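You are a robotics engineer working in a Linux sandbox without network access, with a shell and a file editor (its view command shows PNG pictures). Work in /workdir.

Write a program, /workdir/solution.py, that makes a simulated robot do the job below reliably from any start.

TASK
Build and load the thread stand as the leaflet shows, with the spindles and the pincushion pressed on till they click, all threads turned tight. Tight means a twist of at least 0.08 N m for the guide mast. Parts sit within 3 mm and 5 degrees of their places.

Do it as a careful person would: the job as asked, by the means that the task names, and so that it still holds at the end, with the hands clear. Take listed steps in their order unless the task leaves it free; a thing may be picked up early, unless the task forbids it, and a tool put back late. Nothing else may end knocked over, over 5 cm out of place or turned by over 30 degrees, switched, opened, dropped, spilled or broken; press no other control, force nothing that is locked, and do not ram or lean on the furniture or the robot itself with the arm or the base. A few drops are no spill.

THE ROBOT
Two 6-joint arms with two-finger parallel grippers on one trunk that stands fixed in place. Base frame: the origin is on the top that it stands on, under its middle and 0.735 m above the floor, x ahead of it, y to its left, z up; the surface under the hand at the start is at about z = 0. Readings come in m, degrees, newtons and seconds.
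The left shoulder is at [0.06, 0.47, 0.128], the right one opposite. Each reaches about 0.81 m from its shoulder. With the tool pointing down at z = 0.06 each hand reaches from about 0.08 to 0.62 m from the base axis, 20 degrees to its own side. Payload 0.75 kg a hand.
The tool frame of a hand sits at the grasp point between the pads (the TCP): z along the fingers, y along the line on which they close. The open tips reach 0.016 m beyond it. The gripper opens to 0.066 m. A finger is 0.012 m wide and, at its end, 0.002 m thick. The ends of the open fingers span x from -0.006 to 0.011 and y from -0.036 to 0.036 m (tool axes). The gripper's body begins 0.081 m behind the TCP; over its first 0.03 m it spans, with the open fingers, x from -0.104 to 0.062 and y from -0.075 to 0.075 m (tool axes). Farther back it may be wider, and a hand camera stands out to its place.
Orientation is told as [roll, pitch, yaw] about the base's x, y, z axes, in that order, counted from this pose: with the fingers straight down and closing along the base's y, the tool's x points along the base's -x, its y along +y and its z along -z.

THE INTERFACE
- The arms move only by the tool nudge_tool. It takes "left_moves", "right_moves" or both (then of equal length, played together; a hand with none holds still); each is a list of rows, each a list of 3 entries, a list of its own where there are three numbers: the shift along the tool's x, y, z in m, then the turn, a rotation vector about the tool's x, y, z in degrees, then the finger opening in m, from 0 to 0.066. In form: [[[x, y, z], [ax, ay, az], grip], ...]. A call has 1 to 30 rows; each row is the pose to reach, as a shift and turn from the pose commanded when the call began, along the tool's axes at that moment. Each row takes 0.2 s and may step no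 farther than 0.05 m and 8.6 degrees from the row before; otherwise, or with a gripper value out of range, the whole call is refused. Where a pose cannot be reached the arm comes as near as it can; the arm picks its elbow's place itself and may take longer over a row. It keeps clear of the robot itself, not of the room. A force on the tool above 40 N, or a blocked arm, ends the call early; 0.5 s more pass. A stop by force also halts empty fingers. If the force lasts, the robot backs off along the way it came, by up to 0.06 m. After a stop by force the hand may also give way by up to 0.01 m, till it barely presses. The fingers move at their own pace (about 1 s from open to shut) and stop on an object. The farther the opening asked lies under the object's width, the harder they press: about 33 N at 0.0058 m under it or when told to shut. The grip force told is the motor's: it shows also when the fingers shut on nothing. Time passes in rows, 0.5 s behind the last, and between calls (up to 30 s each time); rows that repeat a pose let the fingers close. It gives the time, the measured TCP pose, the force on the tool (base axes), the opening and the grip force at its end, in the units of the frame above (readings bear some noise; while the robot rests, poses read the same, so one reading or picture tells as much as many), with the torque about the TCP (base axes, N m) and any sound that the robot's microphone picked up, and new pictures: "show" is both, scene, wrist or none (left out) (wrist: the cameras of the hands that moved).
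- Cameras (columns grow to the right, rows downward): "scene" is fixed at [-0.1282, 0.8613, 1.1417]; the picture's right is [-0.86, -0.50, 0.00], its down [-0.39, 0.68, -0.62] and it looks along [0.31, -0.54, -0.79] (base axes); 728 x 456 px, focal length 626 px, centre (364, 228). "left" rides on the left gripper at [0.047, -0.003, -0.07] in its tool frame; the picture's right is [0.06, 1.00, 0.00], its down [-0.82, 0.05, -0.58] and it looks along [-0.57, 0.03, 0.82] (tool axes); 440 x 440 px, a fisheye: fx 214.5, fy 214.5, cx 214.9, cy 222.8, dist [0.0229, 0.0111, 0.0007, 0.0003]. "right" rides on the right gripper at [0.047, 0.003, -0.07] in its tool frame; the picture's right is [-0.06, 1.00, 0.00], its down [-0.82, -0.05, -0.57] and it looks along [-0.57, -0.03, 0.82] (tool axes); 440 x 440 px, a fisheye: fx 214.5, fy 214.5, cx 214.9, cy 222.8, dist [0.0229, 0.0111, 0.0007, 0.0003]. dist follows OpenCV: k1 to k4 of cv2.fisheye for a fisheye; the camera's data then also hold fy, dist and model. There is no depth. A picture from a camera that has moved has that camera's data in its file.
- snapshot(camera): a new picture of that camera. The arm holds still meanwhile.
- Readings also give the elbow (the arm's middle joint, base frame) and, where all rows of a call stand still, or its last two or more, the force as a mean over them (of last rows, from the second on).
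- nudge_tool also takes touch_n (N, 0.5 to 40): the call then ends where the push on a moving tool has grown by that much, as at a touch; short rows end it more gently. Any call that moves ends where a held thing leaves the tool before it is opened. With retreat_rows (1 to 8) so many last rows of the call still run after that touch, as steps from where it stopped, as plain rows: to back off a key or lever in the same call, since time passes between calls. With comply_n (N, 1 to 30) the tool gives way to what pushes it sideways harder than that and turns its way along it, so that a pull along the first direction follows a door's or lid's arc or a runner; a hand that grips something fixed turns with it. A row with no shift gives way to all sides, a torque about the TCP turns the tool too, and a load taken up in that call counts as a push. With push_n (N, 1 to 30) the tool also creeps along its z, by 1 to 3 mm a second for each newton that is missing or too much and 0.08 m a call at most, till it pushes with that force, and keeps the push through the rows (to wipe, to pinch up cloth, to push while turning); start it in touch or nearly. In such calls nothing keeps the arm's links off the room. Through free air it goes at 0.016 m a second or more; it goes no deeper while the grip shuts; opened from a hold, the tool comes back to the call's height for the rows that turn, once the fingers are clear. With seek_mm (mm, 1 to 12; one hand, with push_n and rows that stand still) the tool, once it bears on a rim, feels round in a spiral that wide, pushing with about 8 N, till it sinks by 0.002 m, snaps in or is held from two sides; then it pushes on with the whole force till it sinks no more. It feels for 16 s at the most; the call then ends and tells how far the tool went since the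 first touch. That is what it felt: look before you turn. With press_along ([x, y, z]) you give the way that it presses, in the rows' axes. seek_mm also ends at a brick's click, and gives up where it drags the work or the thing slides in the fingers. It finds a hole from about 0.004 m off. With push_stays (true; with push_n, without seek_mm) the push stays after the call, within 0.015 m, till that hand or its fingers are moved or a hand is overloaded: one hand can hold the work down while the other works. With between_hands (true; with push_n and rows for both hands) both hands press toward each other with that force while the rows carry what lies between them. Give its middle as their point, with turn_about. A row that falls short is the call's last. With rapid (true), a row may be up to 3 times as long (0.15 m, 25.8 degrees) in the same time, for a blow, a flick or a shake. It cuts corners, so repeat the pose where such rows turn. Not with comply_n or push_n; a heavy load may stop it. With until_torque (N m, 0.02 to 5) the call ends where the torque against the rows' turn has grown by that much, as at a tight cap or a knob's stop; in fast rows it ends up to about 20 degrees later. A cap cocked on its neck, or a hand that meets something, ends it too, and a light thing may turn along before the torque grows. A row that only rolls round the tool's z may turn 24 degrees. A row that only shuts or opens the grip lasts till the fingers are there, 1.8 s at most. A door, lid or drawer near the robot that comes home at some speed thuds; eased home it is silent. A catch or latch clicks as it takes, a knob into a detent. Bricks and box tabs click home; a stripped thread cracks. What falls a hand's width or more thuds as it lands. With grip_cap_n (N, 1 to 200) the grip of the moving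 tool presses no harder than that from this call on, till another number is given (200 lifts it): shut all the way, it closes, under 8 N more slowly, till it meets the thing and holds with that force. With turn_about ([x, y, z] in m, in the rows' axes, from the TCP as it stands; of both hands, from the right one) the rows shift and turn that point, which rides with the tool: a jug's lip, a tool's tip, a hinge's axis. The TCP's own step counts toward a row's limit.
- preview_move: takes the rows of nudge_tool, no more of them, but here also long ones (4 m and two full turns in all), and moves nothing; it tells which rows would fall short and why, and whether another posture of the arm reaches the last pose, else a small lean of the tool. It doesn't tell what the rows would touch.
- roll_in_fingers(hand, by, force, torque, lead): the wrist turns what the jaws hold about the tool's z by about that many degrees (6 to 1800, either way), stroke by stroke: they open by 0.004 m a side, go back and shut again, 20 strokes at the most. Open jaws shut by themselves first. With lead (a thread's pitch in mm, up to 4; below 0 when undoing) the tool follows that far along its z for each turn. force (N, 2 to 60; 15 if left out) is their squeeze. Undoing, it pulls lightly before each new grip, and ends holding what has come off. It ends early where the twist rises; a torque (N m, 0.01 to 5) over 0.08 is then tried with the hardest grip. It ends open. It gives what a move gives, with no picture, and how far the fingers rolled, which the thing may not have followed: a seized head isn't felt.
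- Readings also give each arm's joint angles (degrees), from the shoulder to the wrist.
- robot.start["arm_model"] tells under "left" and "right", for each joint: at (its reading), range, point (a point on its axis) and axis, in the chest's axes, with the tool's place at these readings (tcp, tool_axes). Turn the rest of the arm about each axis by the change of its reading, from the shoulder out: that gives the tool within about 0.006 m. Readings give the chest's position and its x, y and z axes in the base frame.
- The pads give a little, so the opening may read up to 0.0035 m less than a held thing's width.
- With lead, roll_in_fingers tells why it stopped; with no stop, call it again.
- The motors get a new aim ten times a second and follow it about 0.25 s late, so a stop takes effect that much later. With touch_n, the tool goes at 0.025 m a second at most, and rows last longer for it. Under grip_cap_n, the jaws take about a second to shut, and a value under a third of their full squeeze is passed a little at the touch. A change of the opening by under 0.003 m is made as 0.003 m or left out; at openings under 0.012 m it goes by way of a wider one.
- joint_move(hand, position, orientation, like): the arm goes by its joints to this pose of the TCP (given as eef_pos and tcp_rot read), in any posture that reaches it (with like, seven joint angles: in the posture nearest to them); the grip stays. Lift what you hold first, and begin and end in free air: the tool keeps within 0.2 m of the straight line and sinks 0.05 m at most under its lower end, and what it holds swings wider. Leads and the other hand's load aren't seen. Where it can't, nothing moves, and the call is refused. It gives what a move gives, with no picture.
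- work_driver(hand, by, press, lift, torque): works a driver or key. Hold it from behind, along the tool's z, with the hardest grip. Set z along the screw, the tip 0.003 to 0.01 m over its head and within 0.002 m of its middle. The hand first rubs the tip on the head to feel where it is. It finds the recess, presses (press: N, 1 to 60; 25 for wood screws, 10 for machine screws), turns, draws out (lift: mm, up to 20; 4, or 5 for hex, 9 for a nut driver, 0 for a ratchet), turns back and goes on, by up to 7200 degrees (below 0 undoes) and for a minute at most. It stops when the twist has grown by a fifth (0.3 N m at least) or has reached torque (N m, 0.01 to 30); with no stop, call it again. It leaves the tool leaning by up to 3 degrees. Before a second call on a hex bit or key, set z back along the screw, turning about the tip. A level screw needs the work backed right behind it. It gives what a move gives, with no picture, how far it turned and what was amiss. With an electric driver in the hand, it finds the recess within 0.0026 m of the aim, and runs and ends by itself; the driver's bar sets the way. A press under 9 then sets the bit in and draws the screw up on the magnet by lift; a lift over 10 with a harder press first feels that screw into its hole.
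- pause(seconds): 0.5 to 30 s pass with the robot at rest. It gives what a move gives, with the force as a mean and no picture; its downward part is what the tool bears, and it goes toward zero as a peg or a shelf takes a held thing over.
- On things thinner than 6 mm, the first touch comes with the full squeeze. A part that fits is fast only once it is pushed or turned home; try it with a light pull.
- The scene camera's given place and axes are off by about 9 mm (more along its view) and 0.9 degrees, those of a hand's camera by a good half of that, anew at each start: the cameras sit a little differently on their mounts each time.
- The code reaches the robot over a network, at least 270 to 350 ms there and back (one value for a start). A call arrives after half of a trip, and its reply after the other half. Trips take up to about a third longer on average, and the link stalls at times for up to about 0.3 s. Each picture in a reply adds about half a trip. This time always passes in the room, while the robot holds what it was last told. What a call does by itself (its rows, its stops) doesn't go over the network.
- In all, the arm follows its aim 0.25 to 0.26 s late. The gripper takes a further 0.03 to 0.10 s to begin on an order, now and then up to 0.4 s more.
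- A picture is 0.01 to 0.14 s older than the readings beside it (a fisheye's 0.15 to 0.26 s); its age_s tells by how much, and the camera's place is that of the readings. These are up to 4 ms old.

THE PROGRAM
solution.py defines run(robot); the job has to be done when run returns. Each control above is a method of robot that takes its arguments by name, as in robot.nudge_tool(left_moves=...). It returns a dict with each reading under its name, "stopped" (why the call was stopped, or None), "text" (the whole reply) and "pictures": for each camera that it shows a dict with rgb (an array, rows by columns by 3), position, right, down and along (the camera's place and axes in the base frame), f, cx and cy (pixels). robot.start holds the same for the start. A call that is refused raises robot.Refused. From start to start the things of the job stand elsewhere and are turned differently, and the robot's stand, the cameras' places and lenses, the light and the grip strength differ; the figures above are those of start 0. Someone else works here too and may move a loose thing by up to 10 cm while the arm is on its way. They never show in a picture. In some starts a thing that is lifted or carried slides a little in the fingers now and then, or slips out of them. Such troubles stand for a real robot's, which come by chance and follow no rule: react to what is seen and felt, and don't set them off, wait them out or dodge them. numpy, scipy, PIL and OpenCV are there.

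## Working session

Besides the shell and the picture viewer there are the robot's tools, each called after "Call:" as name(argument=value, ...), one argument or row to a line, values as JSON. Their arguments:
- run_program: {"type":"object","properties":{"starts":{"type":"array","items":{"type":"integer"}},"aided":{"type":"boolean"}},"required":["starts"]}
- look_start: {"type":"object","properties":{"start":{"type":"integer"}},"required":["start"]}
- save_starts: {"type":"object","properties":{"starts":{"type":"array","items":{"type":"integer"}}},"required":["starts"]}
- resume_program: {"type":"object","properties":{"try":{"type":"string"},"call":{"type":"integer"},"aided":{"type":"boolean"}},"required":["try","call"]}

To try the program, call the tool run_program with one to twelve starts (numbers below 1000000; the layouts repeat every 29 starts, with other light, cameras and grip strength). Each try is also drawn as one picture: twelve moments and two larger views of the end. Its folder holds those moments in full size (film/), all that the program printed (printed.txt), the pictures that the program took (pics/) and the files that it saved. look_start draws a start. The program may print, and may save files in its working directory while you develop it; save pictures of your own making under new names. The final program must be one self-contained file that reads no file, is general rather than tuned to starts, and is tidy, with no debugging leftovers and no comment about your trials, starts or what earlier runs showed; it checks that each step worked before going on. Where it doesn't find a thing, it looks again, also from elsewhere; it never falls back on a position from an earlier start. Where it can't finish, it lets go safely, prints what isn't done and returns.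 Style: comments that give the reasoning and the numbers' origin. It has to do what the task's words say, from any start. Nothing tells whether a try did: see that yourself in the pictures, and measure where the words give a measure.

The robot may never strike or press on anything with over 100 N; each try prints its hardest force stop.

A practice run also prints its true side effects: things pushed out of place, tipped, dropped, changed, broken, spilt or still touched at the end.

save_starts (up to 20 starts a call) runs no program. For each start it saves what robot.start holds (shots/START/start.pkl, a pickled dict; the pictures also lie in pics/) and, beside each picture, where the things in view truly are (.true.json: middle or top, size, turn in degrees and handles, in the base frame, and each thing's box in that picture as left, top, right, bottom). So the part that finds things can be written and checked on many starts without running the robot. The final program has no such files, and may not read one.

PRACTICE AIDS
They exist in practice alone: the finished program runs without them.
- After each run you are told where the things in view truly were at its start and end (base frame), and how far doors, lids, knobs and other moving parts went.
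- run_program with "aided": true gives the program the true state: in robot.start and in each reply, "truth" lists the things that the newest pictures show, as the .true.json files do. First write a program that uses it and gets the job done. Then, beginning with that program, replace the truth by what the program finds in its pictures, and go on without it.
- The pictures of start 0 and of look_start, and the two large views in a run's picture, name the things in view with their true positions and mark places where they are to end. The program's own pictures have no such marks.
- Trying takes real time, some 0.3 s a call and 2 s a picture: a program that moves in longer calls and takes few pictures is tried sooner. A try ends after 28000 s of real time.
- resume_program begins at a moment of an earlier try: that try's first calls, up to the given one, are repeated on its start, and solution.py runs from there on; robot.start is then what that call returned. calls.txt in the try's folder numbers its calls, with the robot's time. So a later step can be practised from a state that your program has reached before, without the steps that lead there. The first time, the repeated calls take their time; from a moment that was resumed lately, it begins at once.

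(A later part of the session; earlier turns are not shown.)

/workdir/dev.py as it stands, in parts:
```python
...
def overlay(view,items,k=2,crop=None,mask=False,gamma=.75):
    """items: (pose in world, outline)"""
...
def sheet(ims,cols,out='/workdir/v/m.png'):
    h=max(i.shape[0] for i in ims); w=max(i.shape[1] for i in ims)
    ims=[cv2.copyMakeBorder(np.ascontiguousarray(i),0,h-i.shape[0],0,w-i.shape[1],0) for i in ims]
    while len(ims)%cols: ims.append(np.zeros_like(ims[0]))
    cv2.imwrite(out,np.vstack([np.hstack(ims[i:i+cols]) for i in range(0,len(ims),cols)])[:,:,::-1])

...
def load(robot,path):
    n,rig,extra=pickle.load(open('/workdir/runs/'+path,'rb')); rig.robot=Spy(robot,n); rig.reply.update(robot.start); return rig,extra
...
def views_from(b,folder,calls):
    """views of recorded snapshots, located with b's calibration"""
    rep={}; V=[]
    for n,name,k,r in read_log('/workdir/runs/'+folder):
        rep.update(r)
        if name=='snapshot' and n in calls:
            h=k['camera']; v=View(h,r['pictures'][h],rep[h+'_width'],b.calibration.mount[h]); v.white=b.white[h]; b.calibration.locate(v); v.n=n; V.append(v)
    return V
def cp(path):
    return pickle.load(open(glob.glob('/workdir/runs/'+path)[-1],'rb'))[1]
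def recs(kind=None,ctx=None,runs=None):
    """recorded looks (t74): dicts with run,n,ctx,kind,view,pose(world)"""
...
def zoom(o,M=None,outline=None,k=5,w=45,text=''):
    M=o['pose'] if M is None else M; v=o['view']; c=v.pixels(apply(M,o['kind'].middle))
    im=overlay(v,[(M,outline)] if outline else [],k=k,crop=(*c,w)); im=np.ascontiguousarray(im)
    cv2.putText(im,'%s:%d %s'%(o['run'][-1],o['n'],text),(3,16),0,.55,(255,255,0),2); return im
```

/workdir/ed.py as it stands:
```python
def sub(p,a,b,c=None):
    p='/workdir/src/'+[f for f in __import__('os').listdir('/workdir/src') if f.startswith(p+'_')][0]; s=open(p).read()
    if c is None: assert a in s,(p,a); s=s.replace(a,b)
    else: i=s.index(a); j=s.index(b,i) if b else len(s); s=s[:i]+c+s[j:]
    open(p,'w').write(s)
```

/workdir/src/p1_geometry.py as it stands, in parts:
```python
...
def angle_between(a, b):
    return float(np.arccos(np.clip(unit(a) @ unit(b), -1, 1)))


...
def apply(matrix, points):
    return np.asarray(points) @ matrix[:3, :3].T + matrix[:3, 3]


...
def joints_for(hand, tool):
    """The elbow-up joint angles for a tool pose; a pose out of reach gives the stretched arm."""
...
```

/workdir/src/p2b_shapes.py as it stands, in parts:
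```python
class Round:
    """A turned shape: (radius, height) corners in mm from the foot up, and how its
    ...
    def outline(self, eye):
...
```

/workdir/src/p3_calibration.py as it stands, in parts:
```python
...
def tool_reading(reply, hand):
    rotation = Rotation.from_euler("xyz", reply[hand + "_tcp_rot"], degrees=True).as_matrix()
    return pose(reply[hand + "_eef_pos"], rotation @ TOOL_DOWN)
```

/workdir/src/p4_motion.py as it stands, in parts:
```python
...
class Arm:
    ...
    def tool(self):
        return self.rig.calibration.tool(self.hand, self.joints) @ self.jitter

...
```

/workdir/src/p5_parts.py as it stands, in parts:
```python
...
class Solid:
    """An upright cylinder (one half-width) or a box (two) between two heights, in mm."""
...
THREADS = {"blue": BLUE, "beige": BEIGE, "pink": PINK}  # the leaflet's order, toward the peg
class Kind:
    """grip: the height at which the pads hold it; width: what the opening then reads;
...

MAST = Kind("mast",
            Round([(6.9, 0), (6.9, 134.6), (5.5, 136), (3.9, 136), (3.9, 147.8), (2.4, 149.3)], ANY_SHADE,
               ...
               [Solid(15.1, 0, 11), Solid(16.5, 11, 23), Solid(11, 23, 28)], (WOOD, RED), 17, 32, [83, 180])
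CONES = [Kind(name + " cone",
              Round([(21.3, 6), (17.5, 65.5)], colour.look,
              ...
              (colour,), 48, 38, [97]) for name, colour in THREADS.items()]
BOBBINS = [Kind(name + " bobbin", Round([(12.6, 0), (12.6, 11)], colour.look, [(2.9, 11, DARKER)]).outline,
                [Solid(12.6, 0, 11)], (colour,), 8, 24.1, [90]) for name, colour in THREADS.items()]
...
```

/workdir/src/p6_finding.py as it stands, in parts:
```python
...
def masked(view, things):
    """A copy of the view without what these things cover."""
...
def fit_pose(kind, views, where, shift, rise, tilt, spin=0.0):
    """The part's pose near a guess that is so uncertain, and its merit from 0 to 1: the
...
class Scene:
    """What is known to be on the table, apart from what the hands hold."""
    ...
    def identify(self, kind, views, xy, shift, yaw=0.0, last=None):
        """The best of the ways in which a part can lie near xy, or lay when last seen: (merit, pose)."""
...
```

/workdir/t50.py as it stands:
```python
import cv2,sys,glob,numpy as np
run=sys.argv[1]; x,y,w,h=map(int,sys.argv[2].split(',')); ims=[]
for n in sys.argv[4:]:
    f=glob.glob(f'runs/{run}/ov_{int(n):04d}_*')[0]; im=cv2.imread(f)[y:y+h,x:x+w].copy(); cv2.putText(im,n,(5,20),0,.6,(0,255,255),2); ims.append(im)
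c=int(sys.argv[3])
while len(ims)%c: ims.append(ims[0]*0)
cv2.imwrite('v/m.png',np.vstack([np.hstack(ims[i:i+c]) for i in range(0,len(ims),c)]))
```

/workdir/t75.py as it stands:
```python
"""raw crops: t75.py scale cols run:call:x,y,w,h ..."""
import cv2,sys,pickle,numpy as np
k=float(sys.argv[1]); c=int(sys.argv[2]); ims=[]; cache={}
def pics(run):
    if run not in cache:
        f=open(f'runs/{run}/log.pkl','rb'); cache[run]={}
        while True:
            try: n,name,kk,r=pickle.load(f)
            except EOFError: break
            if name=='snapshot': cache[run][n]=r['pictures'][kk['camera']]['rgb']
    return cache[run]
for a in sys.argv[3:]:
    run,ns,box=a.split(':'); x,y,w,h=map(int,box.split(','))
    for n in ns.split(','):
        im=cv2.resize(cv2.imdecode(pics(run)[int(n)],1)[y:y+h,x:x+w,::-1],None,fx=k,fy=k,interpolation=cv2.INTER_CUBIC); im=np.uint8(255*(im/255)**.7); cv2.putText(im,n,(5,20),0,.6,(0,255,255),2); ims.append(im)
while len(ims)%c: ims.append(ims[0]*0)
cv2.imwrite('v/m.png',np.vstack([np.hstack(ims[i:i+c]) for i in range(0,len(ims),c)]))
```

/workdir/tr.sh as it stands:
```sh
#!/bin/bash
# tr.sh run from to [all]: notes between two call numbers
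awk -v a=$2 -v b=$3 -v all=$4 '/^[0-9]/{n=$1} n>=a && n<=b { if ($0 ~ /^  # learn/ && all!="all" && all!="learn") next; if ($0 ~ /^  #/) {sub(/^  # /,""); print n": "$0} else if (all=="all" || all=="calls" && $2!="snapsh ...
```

View /workdir/v/m.png

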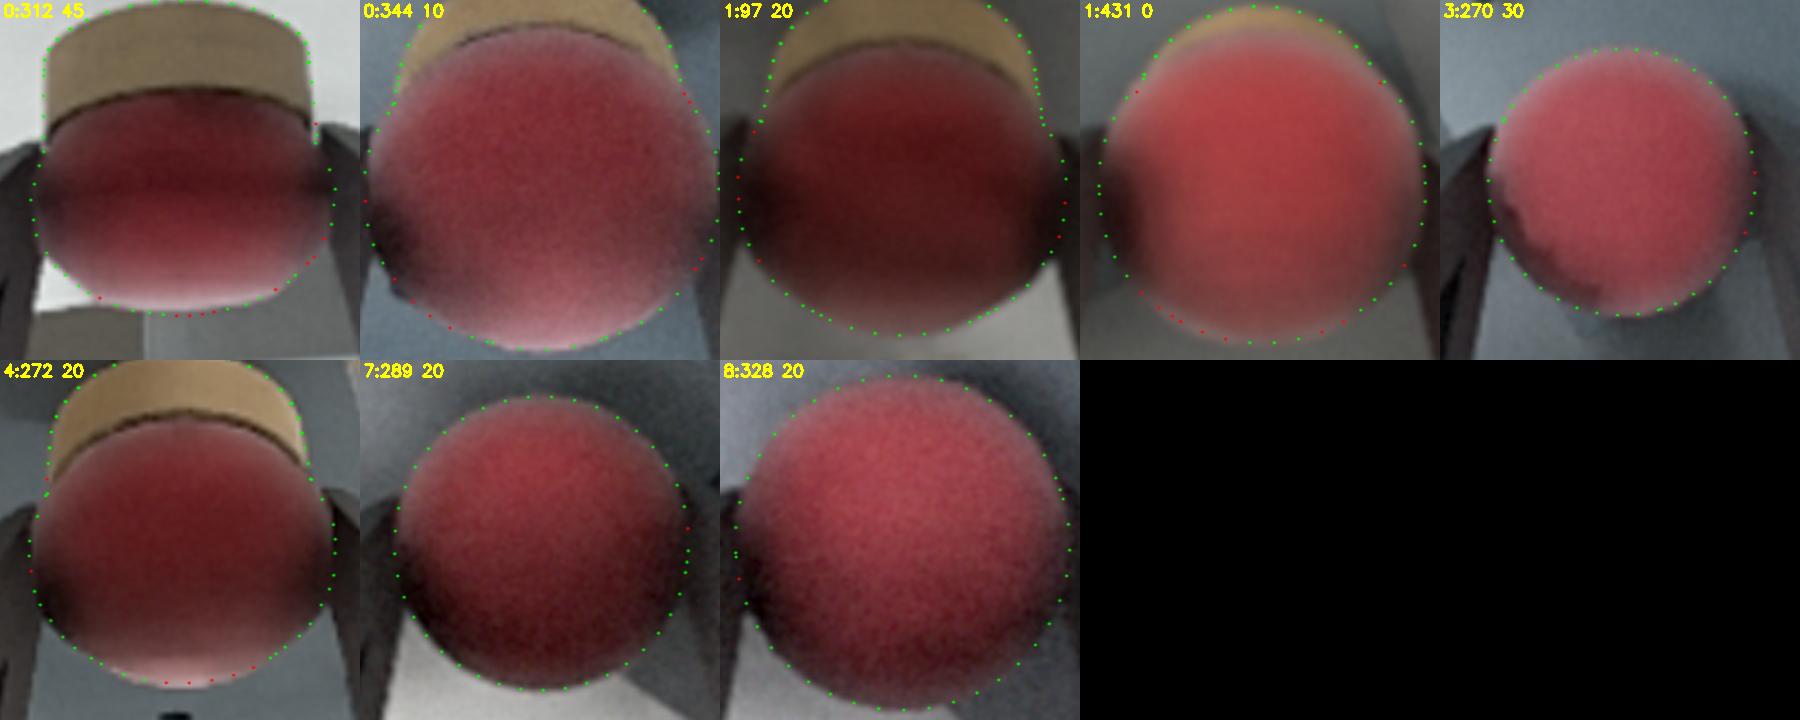

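```bash
cd /workdir && python3 pk.py 030_start3 0 262; grep -n "peck mast" runs/030_start3/trace.txt | head; ./tr.sh 030_start3 128 160 all | cut -c1-190 | grep -v "learn \[" | sed 's/{.left: //' | head -60
```

```text
| aside | 52 ConHolL0 | 103 slid [340.63 207.09] -75.95887588572504 True | 116 MasL0 5 d-4 STOP@150(stopped in row 5 (left hand): the torque grew by the amount asked; the) tw[-0.09 -0.08 -0.11 -0.14] | 190 slid [339.14 222.68] -74.5691382070082 True | 201 MasL0 6 d-3 STOP@242(stopped in row 14 (left hand): the torque grew by the amount asked; th) tw[-0.15 -0.17 -0.22 -0.08] | 262 PinR30
286:  # peck mast 0 [-1.72 -2.82] sunk 4.6 [0.6 0.3 6.7]
420:  # peck mast 0 [-0.81 -0.9 ] sunk 5.5 [ 4.5 -3.8  0.4]
128 1} t236.5 [355.7 322.6 129.3] [-3.6, 1.0, -22.1] F[4.0, -1.6, 1.0] T[0.14, 0.14, -0.04] w12.6 f33 
128: learn creep [-1.15 -0.43 -3.07] behind 0.8 False [4. -1.6 1. ]
129 1} t237.5 [355.4 323. 128. ] [-3.6, 1.0, -22.1] F[3.3, -0.8, 1.2] T[0.15, 0.18, 0.0] w12.6 f32 
129: learn creep [-0.82 -0.82 -1.77] behind 0.8 False [3.3 -0.8 1.2]
130 1} t238.6 [354.5 323.4 126.9] [-3.6, 1.1, -22.1] F[4.5, -1.6, 1.0] T[0.14, 0.18, -0.06] w12.6 f32 
130: learn creep [0.23 -1.29 -0.68] behind 0.0 False [4.5 -1.6 1. ]
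131 1} t239.7 [354.1 322.3 126.6] [-3.9, 1.1, -22.0] F[1.7, -0.9, -1.5] T[0.07, 0.04, -0.02] w12.6 f32 
131: learn creep [0.87 0.24 -0.3 ] behind 0.0 False [1.7 -0.9 -1.5]
132 1} t240.7 [354.2 322.2 126.8] [-3.9, 1.1, -22.0] F[-0.2, 0.0, -2.3] T[0.08, 0.06, -0.03] w12.6 f32 
132: learn creep [0.77 0.34 -0.5 ] behind 0.0 False [-0.2 0. -2.3]
133 1} t241.8 [354.6 322.2 127.5] [-3.9, 1.0, -22.0] F[-3.0, 0.3, -4.0] T[-0.04, -0.2, -0.01] w12.6 f32 
133: learn creep [0.22 0.41 -1.2 ] behind 0.0 False [-3. 0.3 -4. ]
134 1} t242.9 [354.7 322.2 127.7] [-3.9, 0.9, -22.0] F[-1.9, 0.8, -3.0] T[0.0, -0.2, 0.0] w12.6 f32 
134: learn creep [-0.02 0.48 -1.41] behind 0.0 False [-1.9 0.8 -3. ]
135 1} t244.0 [354.6 322.4 127.9] [-3.8, 1.0, -22.0] F[-1.0, 1.9, -2.7] T[-0.13, -0.16, 0.06] w12.6 f32 
135: learn creep [0.12 0.06 -1.63] behind 0.0 False [-1. 1.9 -2.7]
136 1} t245.0 [355.9 321.8 128.7] [-3.7, 0.7, -21.9] F[3.5, -1.9, 1.8] T[0.02, 0.21, 0.0] w12.6 f32 
136: learn creep [-1.71 0.78 -2.46] behind 1.7 True [3.5 -1.9 1.8]
137 1} t246.1 [355.5 322.1 128.2] [-3.7, 0.8, -21.8] F[3.9, -1.2, 1.1] T[-0.1, 0.0, 0.02] w12.6 f32 
137: learn creep [-1.17 0.41 -1.96] behind 2.0 True [3.9 -1.2 1.1]
138 1} t247.2 [354.4 322.5 127. ] [-3.7, 1.0, -21.8] F[4.3, -1.7, 0.6] T[-0.03, 0.1, 0.02] w12.6 f32 
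138: learn creep [0.23 -0.14 -0.76] behind 1.6 True [4.3 -1.7 0.6]
139 1} t248.3 [354.2 322.7 126.8] [-3.7, 1.0, -21.8] F[4.5, -1.0, 0.2] T[0.0, 0.16, -0.01] w12.6 f32 
139: learn creep [0.43 -0.35 -0.56] behind 2.2 True [4.5 -1. 0.2]
140 1} t249.3 [353.7 322.7 125.7] [-3.7, 1.0, -21.8] F[6.3, -3.1, 1.9] T[0.01, 0.19, -0.04] w12.6 f32 
140: learn creep [0.94 -0.33 0.53] behind 1.9 True [6.3 -3.1 1.9]
141 1} t250.4 [353.1 322.2 124.8] [-3.7, 1.0, -21.8] F[6.1, -1.6, 1.7] T[0.01, 0.16, 0.04] w12.6 f32 
141: learn creep [1.53 0.2 1.43] behind 1.8 True [6.1 -1.6 1.7]
142 1} t251.5 [352.9 322.2 124.3] [-3.7, 1.0, -21.8] F[5.2, -2.4, 0.9] T[0.0, 0.17, -0.01] w12.6 f32 
142: learn creep [1.74 0.21 1.93] behind 2.1 True [5.2 -2.4 0.9]
143 1} t252.6 [352. 322.7 123.2] [-3.6, 1.1, -21.8] F[5.6, -2.4, 0.1] T[0.0, 0.18, 0.0] w12.6 f32 
143: learn creep [2.71 -0.49 3. ] behind 1.8 True [5.6 -2.4 0.1]
144 1} t253.7 [351.5 323.3 121.6] [-3.6, 1.1, -21.8] F[2.4, -1.8, 0.4] T[-0.03, 0.22, 0.0] w12.6 f32 
144: learn creep [3.24 -1.08 4.59] behind 1.0 True [2.4 -1.8 0.4]
145 1} t254.8 [351.5 323.2 121.6] [-3.6, 1.1, -21.8] F[1.3, -1.1, 3.1] T[0.04, 0.31, 0.03] w12.6 f32 
145: learn creep [3.24 -0.98 4.59] behind 1.8 True [1.3 -1.1 3.1]
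146 1} t255.9 [351.5 323.2 121.6] [-3.6, 1.1, -21.9] F[1.6, -0.8, 3.1] T[0.06, 0.28, 0.0] w12.6 f32 
146: learn creep [3.25 -0.98 4.59] behind 2.6 True [1.6 -0.8 3.1]
147 1} t256.9 [351.6 323.2 121.6] [-3.6, 1.1, -21.9] F[0.6, 0.3, 6.7] T[0.05, 0.28, -0.05] w12.6 f32 
147: learn creep [3.15 -0.98 4.59] behind 3.4 True [0.6 0.3 6.7]
147: peck mast 0 [-1.72 -2.82] sunk 4.6 [0.6 0.3 6.7]
148 2} t258.2 [351.7 323.3 121.5] [-3.6, 0.9, -22.0] F[0.3, -1.6, 5.6] T[-0.22, -0.02, 0.02] w12.6 f32 
148: down mast [-0.09 -0.08 -4.33] [0.3 -1.6 5.6]
149 7} t260.5 [351.6 324.4 120.8] [3.4, 0.7, 125.1] F[0.9, 1.4, 1.6] T[0.15, 0.48, -0.25] w5.8 f31 
150 13, 'until_torque': 0.1} t263.0 [353. 329.9 120.4] [-0.5, 3.1, 32.1] F[1.4, -0.9, -2.5] T[0.03, 0.21, -0.08] w5.0 f32 STOP:stopped in row 5 (left hand): the torque grew by the am
150: stroke 94 True 0.005
151 1} t264.3 [352.9 330. 120.4] [-0.4, 3.1, 32.8] F[-1.4, 0.3, -1.2] T[-0.17, -0.19, 0.02] w21.2 f0 
152 5} t266.2 [354.1 330.5 120.3] [3.0, 0.4, 126.6] F[4.2, -0.6, 0.4] T[0.01, 0.26, -0.07] w21.6 f2 
153 1} t267.5 [355.2 333.9 120.3] [2.8, 0.2, 127.7] F[1.9, 1.5, 0.4] T[-0.24, -0.04, 0.0] w7.9 f32 
154 4} t269.4 [352.4 331.6 120.4] [3.1, 1.5, 103.0] F[-3.8, 1.9, -0.8] T[-0.06, -0.29, 0.09] w7.6 f32 
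155 4} t271.1 [352. 331.6 120.3] [2.2, 2.4, 78.1] F[-3.5, 2.1, 0.8] T[-0.01, -0.45, 0.08] w7.6 f32 
156 4} t272.7 [352.5 333. 120.2] [1.1, 3.2, 53.3] F[-4.4, 2.6, 0.2] T[-0.19, -0.44, 0.11] w7.6 f32 
157 4} t274.4 [353.3 336.1 120.2] [-0.2, 3.2, 28.8] F[-1.5, 3.6, 3.3] T[-0.32, -0.24, 0.14] w7.6 f32 
157: twists [-0.09, -0.08, -0.11, -0.14]
158 1} t275.7 [352.9 332.3 120.4] [-0.7, 3.2, 27.3] F[0.4, 0.3, 0.8] T[0.05, 0.07, -0.03] w21.2 f0 
159 11} t278.7 [351.2 328.9 190.8] [-1.0, 3.2, 26.3] F[1.0, -0.5, -3.1] T[-0.16, -0.16, -0.01] w21.2 f0 
160 snapshot {'camera': 'left'} 
160: checkpoint step0_160 160
160: slide to [336. 224.] -75.00000000000003 [] 0.19988074011454465
```

```bash
cd /workdir && cat > t81.py <<'E'
from dev import *
import re
for s in (0,1,3,4,7,8):
    run=f'030_start{s}'; tr=open(f'runs/{run}/trace.txt').read().split('\n'); n=0; downs=[]; out={}
    for l in tr:
        if l[:1].isdigit(): n=int(l.split()[0])
        if '# down mast' in l: downs.append(n)
        if '# stroke' in l: out.setdefault(downs[-1],[]).append('%s/%.1f'%(l.split()[2],float(l.split()[4])*1e3))
    f=open(f'runs/{run}/log.pkl','rb'); L={}
    while len(L)<downs[-1]+3: e=pickle.load(f); L[e[0]]=e[3]
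    R=pickle.load(open(f'v/rec_{run}.pkl','rb'))
    for k,n in enumerate(downs):
        b=cp(f'{run}/cp_step{k}_*'); H=[e for e in R if e[0]=='down' and e[1]==n][0][-2]; plate=[e for e in R if e[0]=='sight' and e[1]<n] 
        T=b.calibration.tool('left',joints_for('left',tool_reading(L[n],'left')))
        print(s,n,'tool tilt',(T[:3,:3].T@UP)[:2]/DEG,'swing %.1f'%(np.arctan2(H[0,2],-H[2,2])/DEG),'mast x at pad %.1f'%((H[0,3]+H[0,2]*(PAD[2]-H[2,3])/H[2,2])/MM),'T',L[n+1]['left_wrist_torque'],'w %.1f'%(L[n+1]['left_width']/MM),out[n])
E
python3 t81.py
```

```text
0 194 tool tilt [1.44 0.34] swing 1.4 mast x at pad 0.4 T [0.21, 0.2, -0.13] w 12.5 ['297/12.5', '596/12.5', '895/12.5', '1194/12.5', '1447/12.5']
0 264 tool tilt [ 0.25 -0.35] swing 0.8 mast x at pad 1.8 T [0.14, 0.07, -0.09] w 12.5 ['298/12.5', '597/12.5', '897/12.5', '1195/12.5', '1442/12.5']
1 315 tool tilt [1.47 0.27] swing 1.3 mast x at pad 0.8 T [0.14, 0.14, -0.06] w 11.2 ['297/10.8', '596/12.8', '896/12.8', '1195/12.8', '1493/12.8', '1501/12.8']
1 382 tool tilt [-0.   -0.29] swing 0.6 mast x at pad 0.8 T [0.01, 0.05, -0.1] w 12.8 ['298/12.8', '597/12.8', '896/12.8', '1196/12.8', '1461/12.8']
3 148 tool tilt [0.19 0.49] swing -0.1 mast x at pad -1.1 T [0.15, 0.48, -0.25] w 5.8 ['94/5.0']
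3 224 tool tilt [-0.71  0.52] swing -0.3 mast x at pad 0.7 T [0.12, 0.33, -0.15] w 12.6 ['297/12.6', '596/12.6', '896/12.6', '1195/12.6', '1444/12.6']
4 138 tool tilt [-0.51  0.37] swing 0.4 mast x at pad 0.7 T [-0.04, -0.1, -0.18] w 12.5 ['297/12.5', '596/12.5', '895/12.5', '1194/12.5', '1446/12.5']
4 226 tool tilt [-0.52 -0.84] swing -0.7 mast x at pad 0.3 T [0.13, 0.07, -0.05] w 12.5 ['298/12.5', '597/12.5', '896/12.5', '1195/12.5', '1443/12.5']
7 171 tool tilt [-0.08  0.51] swing 0.6 mast x at pad -0.0 T [0.13, 0.06, -0.08] w 12.5 ['298/12.5', '597/12.5', '896/12.5', '1195/12.5', '1492/12.5', '1499/12.7']
7 237 tool tilt [ 0.57 -0.67] swing 0.9 mast x at pad -0.5 T [-0.05, -0.08, -0.1] w 9.4 ['297/7.9', '596/12.5', '896/12.5', '1196/12.5', '1495/12.5', '1540/12.7']
8 214 tool tilt [-0.45  0.37] swing -0.0 mast x at pad -0.4 T [0.03, 0.14, -0.01] w 12.5 ['298/12.5', '598/12.5', '897/12.5', '1197/12.5', '1495/12.5', '1501/12.5']
8 280 tool tilt [-0.17 -0.49] swing -0.1 mast x at pad 0.2 T [-0.01, -0.02, -0.05] w 12.5 ['298/12.5', '597/12.5', '897/12.5', '1196/12.5', '1439/12.5']
```

```bash
cd /workdir && cat src/p3_calibration.py; python3 pk.py 030_start0 1600 3411 | cut -c1-1800
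```

```text
# ----------------------------------------------------------------------------
# Calibration: one Kalman filter for both arms' errors, the cameras' mounts, the
# mat and the stand's base plate. Every picture that shows them improves it.
# ----------------------------------------------------------------------------
# The mat and the plate, measured in rectified pictures. The plate's x runs along it
# toward the pincushion's peg, its y from the bobbin pins toward the masts' studs.
MAT_HALF = np.array([0.429, 0.169])
MAT_TOP = 0.009
TABLE_HALF = np.array([0.615, 0.39])  # the mat lies within 0.01 m of the middle of a top 0.01 m larger
PLATE_HALF = np.array([0.130, 0.065])
PLATE_TOP = 0.014
HOLES = [np.array([x, 0.0, PLATE_TOP]) for x in (-0.068, 0.0, 0.068)]
HOLE_RADIUS = 0.004
PINS = [np.array([x, -0.0465, PLATE_TOP]) for x in (-0.068, 0.0, 0.068)]
STUDS = [np.array([x, 0.047, PLATE_TOP]) for x in (-0.110, 0.110)]
PEG = np.array([0.110, -0.043, PLATE_TOP])
STUD_SHAPE = Round([(2.8, 0), (2.8, 8), (2, 9)], (-1.5, 0.6, 0.6, 0), spacing=2)
PEG_SHAPE = Round([(4, 0), (4, 9)], (-0.8, 0.2, 0.5, 0), spacing=2)

# A finger's edges as its camera sees them (tool frame, y from the pad's face), triangulated
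# from pictures at several openings; and a loose rim round all that the finger covers.
FINGER_EDGES = [((8.27, 2.27, 15), (15.27, 18.0, -20), (0, 1, 1), 14),
                ((8, 0.12, 15.84), (0, 0.12, 15.84), (0, -1, 0), 5),
                ((-2.1, 0.25, 14), (-21.6, 5.58, -40), (0, -1, 0), 16)]
FINGER_SHADOW = MM * np.array([[9.5, -1, 17], [-3, -1, 17], [-37, 8.5, -80], [-37, 120, -80],
                               [30, 120, -50], [26, 40, -38], [17, 19, -19], [9.5, 3, 17]])


def finger_outline(width):
    edges = [line_edge((MM * np.array(a) + width / 2 * EY) * [1, side, 1],
                       (MM * np.array(b) + width / 2 * EY) * [1, side, 1],
                       np.array(outward) * [1, side, 1], DARKER, count)
             for a, b, outward, count in FINGER_EDGES for side in (1, -1)]
    return lambda eye: np.vstack(edges)


def mat_outline(eye):
    return slab_edges(eye, MAT_HALF, -MAT_TOP, 0, DARKER, DARKER, 0.015)


def plate_outline(eye):
    # The plate is told by its blue-green tint, which the shadow beside it lacks.
    edges = [slab_edges(eye, PLATE_HALF, 0, PLATE_TOP, (1.6, -0.65, -0.65, 0), (2, -1, -1, 0), 0.006)]
    edges += [ring_edge(hole, HOLE_RADIUS, DARKER, 10) for hole in HOLES]
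    for place, shape in ((STUDS[0], STUD_SHAPE), (STUDS[1], STUD_SHAPE), (PEG, PEG_SHAPE)):
        edges.append(shape.outline(eye - place) + np.r_[place, np.zeros(10)])
    return np.vstack(edges)


class Calibration:
    # For each arm: six joint offsets, the shoulder's place, two link lengths, the camera's
    # mount. The spreads follow the task's figures (2 to 6 degrees at the tool; a camera some
    # 5 mm and 0.5 degrees off, more along its view).
    ARM_SPREAD = np.r_[DEG * np.array([1.3, 0.8, 0.8, 2.5, 2.0, 2.5]), [1.2 * MM] * 5,
                       MM * np.array([4, 4, 9]), [0.35 * DEG] * 3]
    ARM = {"left": slice(0, 17), "right": slice(17, 34)}
    FLAT = {"mat": slice(34, 37), "plate": slice(37, 40)}  # x, y, yaw
    # What no model explains of one reading: the encoders' steps and the gears' play.
    JITTER = np.r_[[0.5 * MM] * 3, [0.12 * DEG] * 3]

    def __init__(self, start):
        self.state = np.zeros(40)
        self.covariance = np.diag(np.r_[self.ARM_SPREAD, self.ARM_SPREAD, [1e-6] * 6] ** 2)
        self.mount = {hand: inverse(tool_reading(start, hand)) @ camera_of(start["pictures"][hand])
                      for hand in SIDE}

    def tool(self, hand, joints, state=None):
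        """Where the tool truly is when the joints read so."""
        errors = (self.state if state is None else state)[self.ARM[hand]]
        return shifted(forward(hand, joints + errors[:6], errors[9:11]), errors[6:9])

    def joints(self, hand, tool):
        """What the joints read when the tool truly is there."""
        errors = self.state[self.ARM[hand]]
        aim = shifted(tool, -errors[6:9])
        joints = joints_for(hand, aim)
        stretch = forward(hand, joints, errors[9:11])[:3, 3] - forward(hand, joints)[:3, 3]
        return joints_for(hand, shifted(aim, -stretch)) - errors[:6]

    def camera_in_tool(self, hand, state=None):
        errors = (self.state if state is None else state)[self.ARM[hand]]
        return self.mount[hand] @ from_twist(errors[11:])

    def frame(self, name, state=None):
        return flat_pose(*(self.state if state is None else state)[self.FLAT[name]], MAT_TOP)

    def locate(self, view):
        """Give a view the poses that the readings and the calibration so far tell."""
        view.tool = self.tool(view.hand, view.joints) @ view.jitter
        view.camera = view.tool @ self.camera_in_tool(view.hand)
        view.uncover()
        view.cover_fingers()

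    def doubt(self, name, shift, angle, guess=None):
        """Admit that the mat or the plate may have moved so far, or start from a new guess."""
        part = self.FLAT[name]
        if guess is not None:
            self.state[part] = guess
            self.covariance[part, :] = self.covariance[:, part] = 0
        self.covariance[part, part] += np.diag([shift, shift, angle]) ** 2

    def _absorb(self, fit, factor):
        size = len(self.state)
        self.state = self.state + factor @ fit.z[:size]
        self.covariance = factor @ np.linalg.inv(fit.weight)[:size, :size] @ factor.T

    def learn_mount(self, views):
        """Place a camera on its hand by where it sees the fingers."""
        factor = np.linalg.cholesky(self.covariance)
        for view in views:
            view.uncover()
        fit = fit_outlines(
            [(view, finger_outline(view.width)) for view in views],
            lambda z: [inverse(self.camera_in_tool(views[0].hand, self.state + factor @ z))] * len(views),
            len(self.state))
        good = fit.found.sum() > 0.75 * fit.seen.sum()
        if good:
            self._absorb(fit, factor)
        for view in views:
            self.locate(view)
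        return good

    def learn(self, view, names, share):
        """Refine the filter and the view's pose by the mat, the plate or both in it, unless the
        picture has less than this share of their edges. Gives those that it shows clearly."""
        factor, size = np.linalg.cholesky(self.covariance), len(self.state)

        def place(z):
            state = self.state + factor @ z[:size]
            tool = self.tool(view.hand, view.joints, state) @ from_twist(self.JITTER * z[size:])
            world = inverse(tool @ self.camera_in_tool(view.hand, state))
            return [world @ self.frame(name, state) for name in names]

        outlines = {"mat": mat_outline, "plate": plate_outline}
        fit = fit_outlines([(view, outlines[name]) for name in names], place, size + 6)
        if DEBUG: DEBUG('learn', names, fit.found, fit.seen, '%.1f' % norm(fit.z))
        if fit.found.sum() < 20 or (fit.found < share * fit.seen - 6).any() or norm(fit.z) > 7:
            return []
        view.jitter = from_twist(self.JITTER * fit.z[size:])
        self._absorb(fit, factor)
        self.locate(view)
        return list(itertools.compress(names, fit.found > np.clip(0.7 * fit.seen, 11, 25)))


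def tool_reading(reply, hand):
    rotation = Rotation.from_euler("xyz", reply[hand + "_tcp_rot"], degrees=True).as_matrix()
    return pose(reply[hand + "_eef_pos"], rotation @ TOOL_DOWN)


8 d-1 seat0.7/.63 | aside | 1641 BeiBobR0 | 1669 BeiBobL10 !!1678 the base is no longer where it was -37 -14 -3 -3 -2 -2 -1 -2 -2 -3 -2 -3 -1 -3 -3 -2 -3 -3 -2 -1 !!2392 the beige bobbin doesn't go on -21 -13 -19 -19 -23 -14 -10 -4 1 !!2861 the base is no longer where it was -32 -32 STOP@2984(stopped in row 2 (left hand): the arm was blocked (hand on the other a) !!2984 the left hand was stopped: stopped in row 2 (left hand): the arm was blocked (hand on the other arm); the commanded pose is now the measured one -11 1 -1 8 d-2 seat2.5/.76 | aside | 3129 PinBobR0 | 3161 PinBobL10 !!3170 the base is no longer where it was !!3182 the base is no longer where it was IH[-0.5 -0. 5. 0. 0.4 0. ] 0.26 0.71 -0 -0 -1 8 d-1 seat2.5/.81 | 3284 GuiBarL0 !!3293 the base is no longer where it was IH[-0.2 -0.1 0. 0.7 17.1 0.5] 0.27 0.40 IH[-0. 0. -0.1 0. -0.1 0. ] 0.34 0.34 -3 IH[-0.2 0.1 1.2 0.1 10.7 0. ] 0.34 0.73 0 IH[-0.3 -0. 0.4 0.1 8.6 0.1] 0.48 0.68 0 IH[-0.3 0. 0.2 0.1 5.9 0.1] 0.50 0.68 1 IH[-0.2 -0. -0. 0.1 5.6 0. ] 0.46 0.71 12 d2 seat0.8/.78
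```

```bash
cd /workdir && ./tr.sh 030_start0 1672 1692 learn | cut -c1-150 | head -30; ./tr.sh 030_start0 3166 3182 learn | grep -v creep | cut -c1-150 | head -24; python3 t75.py 1.3 4 030_start0:1676,1678,3170,3182,3293,3287:0,0,440,440 2>&1 | tail -1; ls runs/030_start0 | grep guide
```

```text
1672: learn ['mat', 'plate'] [21. 22.] [22 22] 0.6
1672: in hand beige bobbin [0.3 0.1 -0.2 0.1 -0.2 0. ] 0.87 0.87
1674: learn ['mat', 'plate'] [8. 40.] [9 44] 1.0
1674: in hand beige bobbin [0.1 -0. -0.1 -0. -0. -0. ] 0.87 0.87
1676: learn ['mat', 'plate'] [3. 25.] [7 27] 1.0
1676: in hand beige bobbin [0. -0. -0. 0. 0. -0.] 0.87 0.87
1678: learn ['mat', 'plate'] [0. 18.] [4 19] 1.0
1678: learn ['plate'] [18.] [19] 1.0
1678: learn ['mat'] [1.] [4] 0.8
1678: learn ['mat', 'plate'] [1. 18.] [4 19] 0.5
1678: learn ['plate'] [18.] [19] 0.2
1678: learn ['mat'] [1.] [4] 0.8
1678: TROUBLE the base is no longer where it was
1678: checkpoint trouble13_1678 1678
1682: learn ['mat', 'plate'] [24. 47.] [24 59] 1.7
1684: learn ['mat', 'plate'] [38. 36.] [39 68] 1.2
1687: learn ['mat', 'plate'] [65. 40.] [65 76] 1.9
1687: learn ['mat', 'plate'] [24. 50.] [24 63] 1.9
1687: learn ['mat', 'plate'] [38. 36.] [39 68] 1.2
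1687: learn ['mat', 'plate'] [65. 40.] [65 76] 1.7
1690: learn ['mat', 'plate'] [17. 51.] [17 62] 1.2
1690: in hand beige bobbin [0. -0. -0. -0. -0. -0.] 0.87 0.87
1692: learn ['mat', 'plate'] [12. 44.] [12 55] 1.4
1692: in hand beige bobbin [0. -0. -0. 0. -0. 0.] 0.89 0.89
3166: learn ['mat', 'plate'] [15. 41.] [16 52] 0.9
3166: in hand pink bobbin [0.1 -0. -0.2 -0. 0. -0. ] 0.81 0.81
3168: learn ['mat', 'plate'] [7. 26.] [7 31] 0.8
3168: in hand pink bobbin [0.1 -0. -0.2 -0. 0. -0. ] 0.85 0.85
3170: learn ['mat', 'plate'] [1. 15.] [1 16] 0.6
3170: learn ['plate'] [15.] [16] 0.6
3170: learn ['mat'] [1.] [1] 0.2
3170: learn ['mat', 'plate'] [1. 15.] [1 16] 0.3
3170: learn ['plate'] [15.] [16] 0.2
3170: learn ['mat'] [1.] [1] 0.2
3170: TROUBLE the base is no longer where it was
3170: checkpoint trouble14_3170 3170
3175: learn ['mat', 'plate'] [23. 38.] [23 73] 2.0
3177: learn ['mat', 'plate'] [20. 25.] [20 52] 0.8
3180: learn ['mat', 'plate'] [40. 11.] [40 72] 0.9
3180: learn ['plate'] [11.] [72] 0.3
3180: learn ['mat'] [40.] [40] 0.8
3180: learn ['mat', 'plate'] [23. 43.] [23 80] 2.1
3180: learn ['mat', 'plate'] [20. 27.] [20 52] 0.8
3180: learn ['mat', 'plate'] [40. 8.] [40 71] 0.8
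3180: learn ['plate'] [9.] [71] 0.3
3180: learn ['mat'] [40.] [40] 0.7
3182: learn ['mat', 'plate'] [8. 3.] [8 43] 0.6
3182: learn ['plate'] [2.] [43] 0.5
ov_3277_guide_bar.jpg
ov_3279_guide_bar.jpg
ov_3287_guide_bar.jpg
ov_3289_guide_bar.jpg
ov_3291_guide_bar.jpg
ov_3305_guide_bar.jpg
ov_3307_guide_bar.jpg
ov_3321_guide_bar.jpg
ov_3338_guide_bar.jpg
ov_3354_guide_bar.jpg
ov_3371_guide_bar.jpg
ov_3406_guide_bar.jpg
```

```bash
cd /workdir && python3 - <<'E'
from dev import *
b=cp('030_start0/cp_trouble14_3170*'); b.calibration.covariance
V=views_from(b,'030_start0',[1678,3170,3175,3177,3180,3182,3293,3291])
ims=[]
for v in V:
    m=masked(v,[t for t in b.scene.things if t.kind not in(PLATE,POST,FOOT)])
    im=overlay(m,[(b.scene.plate.pose,plate_outline)],k=1,mask=False); im=np.ascontiguousarray(im); cv2.putText(im,str(v.n),(5,20),0,.6,(255,255,0),2); ims.append(im)
sheet(ims,4)
E
```

```text
(no output)
```

View /workdir/v/m.png

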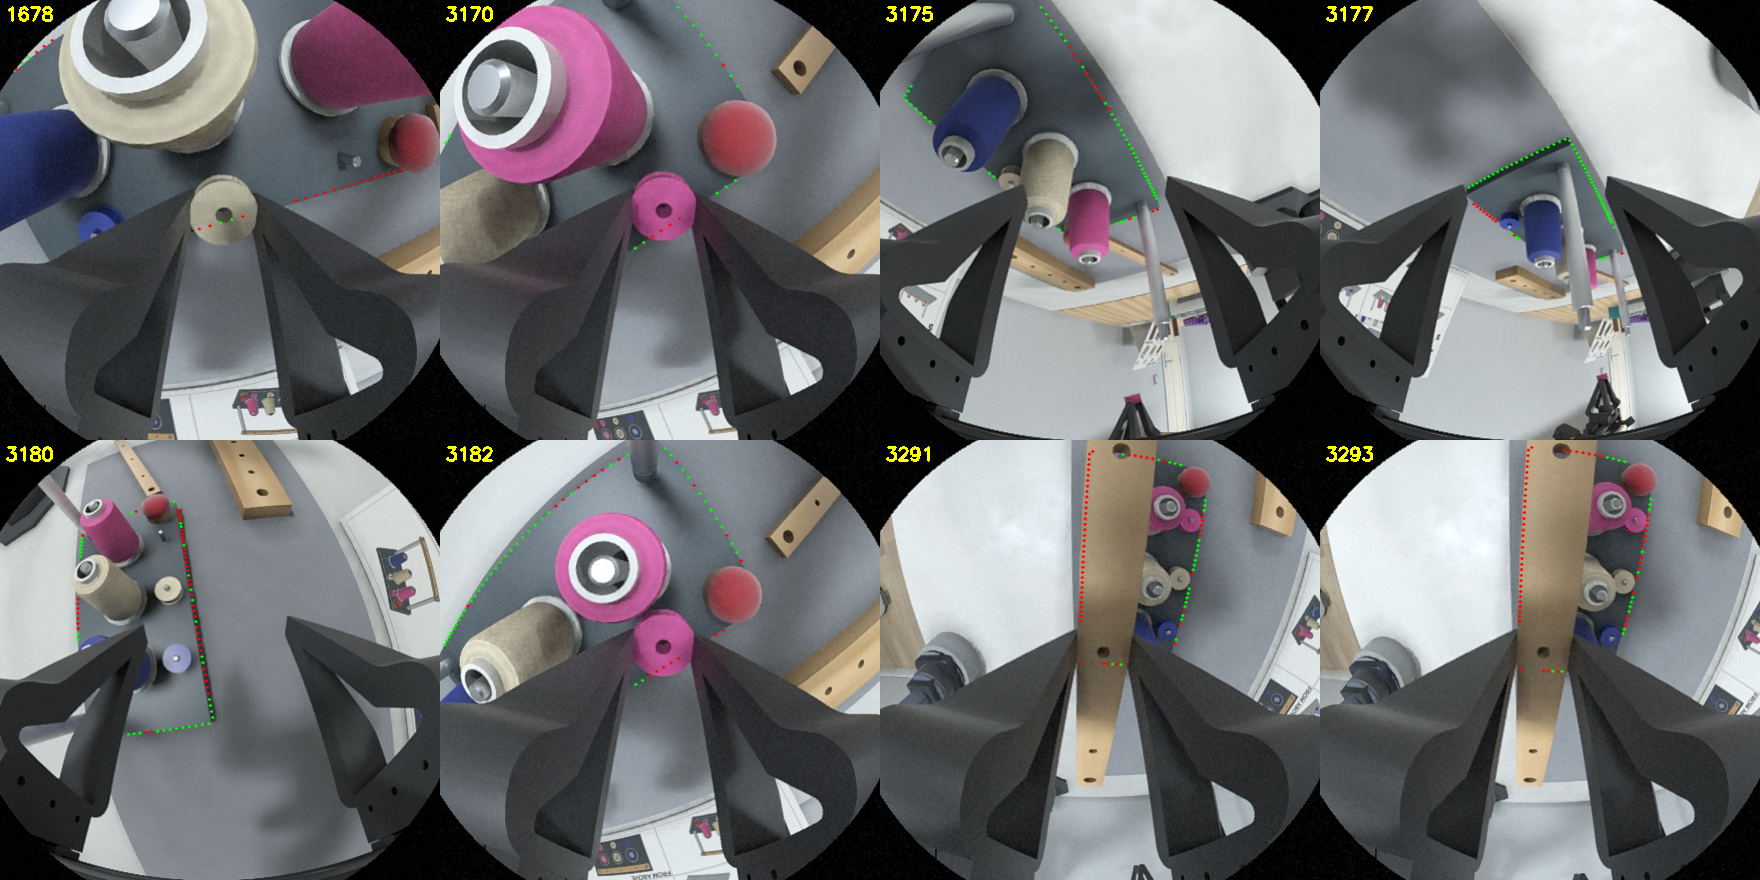

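```bash
cd /workdir && ./tr.sh 030_start0 3276 3411 | cut -c1-150 | head -30; python3 t50.py 030_start0 200,0,480,880 6 3287 3291 3305 3307 3321 3371; python3 -c "
import cv2;im=cv2.imread('v/m.png');cv2.imwrite('v/m.png',cv2.resize(im,None,fx=1900/im.shape[1],fy=1900/im.shape[1],interpolation=cv2.INTER_AREA))"
```

```text
3277: sight guide bar [1.45 -2.72 0. ] tilt 0 merit 0.91
3279: sight guide bar [-0.18 0.13 0. ] tilt 0 merit 0.90
3284: pick guide bar left [1.7 -0.89 0.1 ] lean 0
3287: in hand guide bar [0.6 0.1 0.4 0. -0.2 0.2] 0.95 0.95
3289: in hand guide bar [-0. 0. 0.1 0. -0. -0. ] 0.94 0.94
3291: in hand guide bar [0. 0. 0. 0. -0. -0.] 0.95 0.95
3293: TROUBLE the base is no longer where it was
3293: checkpoint trouble15_3293 3293
3305: in hand guide bar [-0.2 -0.1 0. 0.7 17.1 0.5] 0.27 0.40
3307: in hand guide bar [-0. 0. -0.1 0. -0.1 0. ] 0.34 0.34
3318: peck guide bar 0 [-0.96 -2.1 ] sunk -3.2 [2.1 -4.5 2.3]
3321: in hand guide bar [-0.2 0.1 1.2 0.1 10.7 0. ] 0.34 0.73
3335: peck guide bar 1 [-1.11 -0.2 ] sunk 0.0 [2.2 -4.3 1.9]
3338: in hand guide bar [-0.3 -0. 0.4 0.1 8.6 0.1] 0.48 0.68
3351: peck guide bar 2 [-0.07 -1.29] sunk 0.4 [2. -3.4 2.3]
3354: in hand guide bar [-0.3 0. 0.2 0.1 5.9 0.1] 0.50 0.68
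3368: peck guide bar 3 [0.25 1.22] sunk 0.8 [2.8 -4.8 5. ]
3371: in hand guide bar [-0.2 -0. -0. 0.1 5.6 0. ] 0.46 0.71
3397: peck guide bar 4 [-1.15 -0.31] sunk 12.2 [2. -2.8 2.7]
3402: down guide bar [-0.14 0.78 1.65] [2.9 -1.4 6.4]
3406: seated guide bar [-0.04 -0.7 0.44] 0.78
3406: checkpoint step15_3406 3406
```

View /workdir/v/m.png

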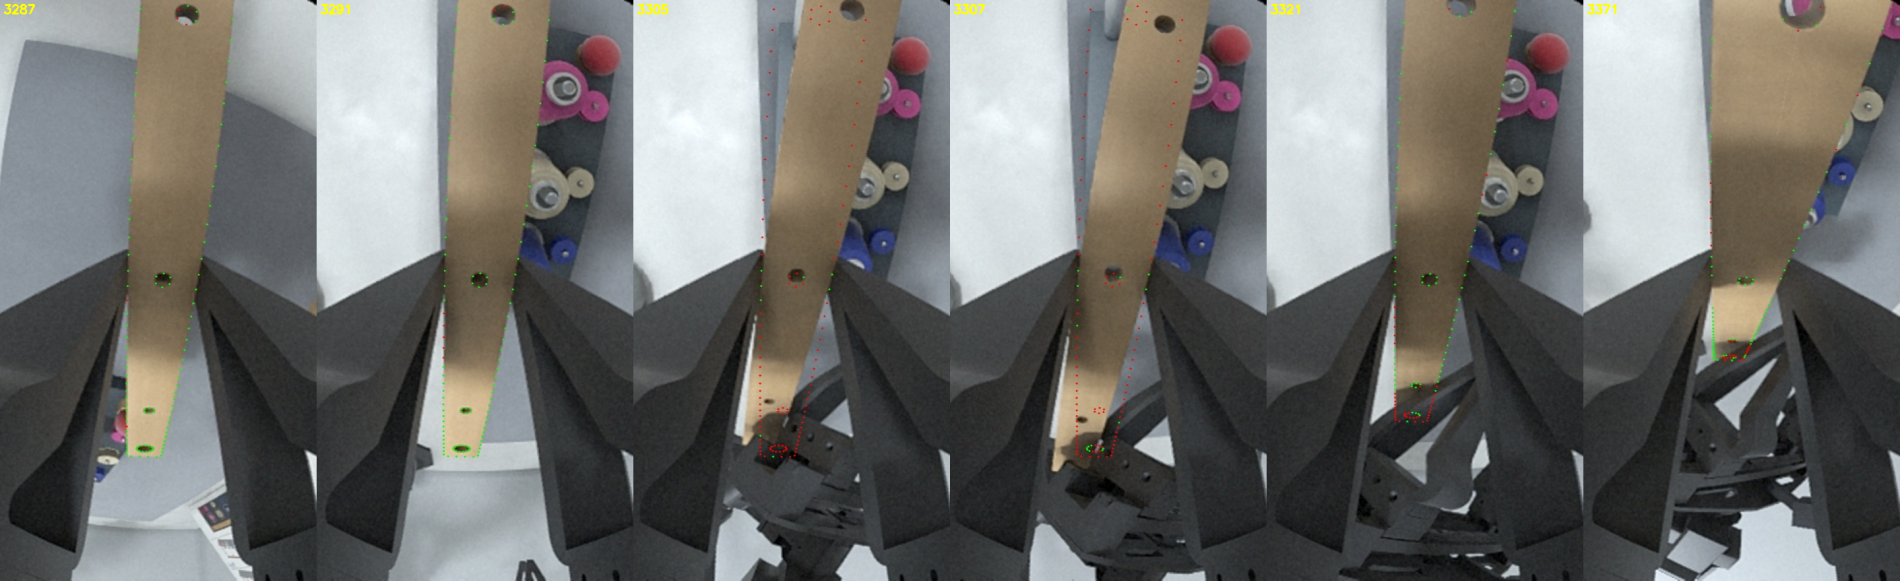

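```bash
cd /workdir
cat ed.py; python3 - <<'E'
from ed import *
sub('p5','CONES = [Kind(name + " cone",','BOBBINS =','''CONES = [Kind(name + " cone", cone(colour),
              [Solid(25, 0, 5), Solid(22, 5, 35), Solid(20, 35, 63), Solid(10, 63, 70)],
              (colour,), 45, 36, [97]) for name, colour in THREADS.items()]
''')
sub('p5','''MAST = Kind("mast",''','''def cone(colour):
    """The outline of a cone of thread on its white flange, and of the white tube that stands out of it."""
    thread = Round([(22, 5), (17.9, 61), (9.8, 64.5)], colour.look, [(25, 0.5, BRIGHTER)])
    tube = Round([(9.8, 64.5), (9.8, 69.7)], -np.array(colour.look), [(7.35, 69.7, DARKER)], spacing=2)
    return lambda eye: np.vstack([thread.outline(eye), tube.outline(eye)])


MAST = Kind("mast",''')
E
grep -n "CONES = " -A4 src/p5_parts.py; cat > t82.py <<'E'
from dev import *
for name in('cone holder','blue cone','beige cone','pink cone'):
    out=[]
    for o in recs(name,('sight',)):
        b=Scene.__new__(Scene); b.things=[]; Scene.mat=o['mat']; M=o['pose']
        m,w=b.identify(o['kind'],[o['view']],apply(M,o['kind'].middle)[:2],.004,0,M)
        out.append((m,angle_between(w[:3,2],UP)/DEG,angle_between(M[:3,2],UP)/DEG,w[2,3]/MM,o['run'][-1],o['n']))
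    print(name,' '.join('%s:%d %.2f%s'%(r,n,m,'' if t<1 and t0<1 else ' t%.0f/%.0f'%(t,t0)) for m,t,t0,z,r,n in out if m<.7 or t>1 or t0>1),'| median %.2f'%np.median([o[0] for o in out]))
E
python3 t82.py
```

```text
def sub(p,a,b,c=None):
    p='/workdir/src/'+[f for f in __import__('os').listdir('/workdir/src') if f.startswith(p+'_')][0]; s=open(p).read()
    if c is None: assert a in s,(p,a); s=s.replace(a,b)
    else: i=s.index(a); j=s.index(b,i) if b else len(s); s=s[:i]+c+s[j:]
    open(p,'w').write(s)
94:CONES = [Kind(name + " cone", cone(colour),
95-              [Solid(25, 0, 5), Solid(22, 5, 35), Solid(20, 35, 63), Solid(10, 63, 70)],
96-              (colour,), 45, 36, [97]) for name, colour in THREADS.items()]
97-BOBBINS = [Kind(name + " bobbin", Round([(12.6, 0), (12.6, 11)], colour.look, [(2.9, 11, DARKER)]).outline,
98-                [Solid(12.6, 0, 11)], (colour,), 8, 24.1, [90]) for name, colour in THREADS.items()]
cone holder 0:45 0.68 0:1137 0.62 1:1051 0.79 t24/26 1:1053 0.68 t23/22 3:957 0.66 3:1082 0.68 4:621 0.68 4:694 0.66 4:767 0.68 4:836 0.69 4:1019 0.69 4:1227 0.80 t20/21 4:1229 0.75 t21/21 4:1384 0.65 4:1456 0.65 4:1547 0.70 4:1608 0.67 4:1689 0.69 4:1835 0.70 7:790 0.69 8:854 0.70 | median 0.79
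blue cone 1:1133 0.66 3:1183 0.62 7:1033 0.52 7:1035 0.53 7:1046 0.50 7:1057 0.48 7:1068 0.49 7:1079 0.49 7:1090 0.49 7:1098 0.48 7:1109 0.46 7:1120 0.46 7:1131 0.50 8:1091 0.68 t20/16 8:1096 0.64 t20/19 8:1098 0.59 t20/20 8:1127 0.68 8:1131 0.63 8:1133 0.61 8:1141 0.58 8:1149 0.67 8:1151 0.64 | median 0.70
beige cone 1:1187 0.68 | median 0.81
pink cone 0:1343 0.81 t18/17 0:1345 0.72 t18/17 0:1358 0.86 t18/17 0:1360 0.74 t18/18 0:1376 0.85 t18/17 0:1378 0.72 t18/17 0:1392 0.84 t17/17 0:1394 0.74 t17/17 0:1407 0.84 t18/17 0:1409 0.75 t17/17 0:1420 0.85 t17/16 0:1422 0.73 t17/17 1:1269 0.70 | median 0.81
```

```bash
cd /workdir && python3 - <<'E'
from dev import *
import dev
dev.DEBUG=lambda *a:print(*a)
ims=[]
for o in recs('blue cone',('sight',),['7','8']):
    if o['n'] in(1033,1035,1109,1141,1131):
        M=o['pose']; w,m=fit_pose(o['kind'],[o['view']],M,.004,.0007,.5*DEG); print(o['n'],m,(w-M)[:3,3]/MM); ims.append(zoom(o,w,o['kind'].outline,k=4,w=55))
sheet(ims[:4],4)
E
```

```text
blue cone tilt 0 edges 0.63 colour 0.53
1033 0.5220868440498259 [-0.58 -1.66 -1.52]
blue cone tilt 0 edges 0.56 colour 0.65
1035 0.5268626943501771 [-0.39 -1.2  -0.13]
blue cone tilt 0 edges 0.58 colour 0.50
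1109 0.46883172779216825 [-0.32 -1.6  -1.22]
blue cone tilt 0 edges 0.64 colour 0.52
1131 0.5238211067492068 [-0.45 -1.55 -1.52]
blue cone tilt 0 edges 0.75 colour 0.53
1131 0.623327035518148 [ 0.07 -1.79 -0.61]
blue cone tilt 0 edges 0.71 colour 0.52
1141 0.582260648205227 [ 0.06 -1.58 -0.6 ]
```

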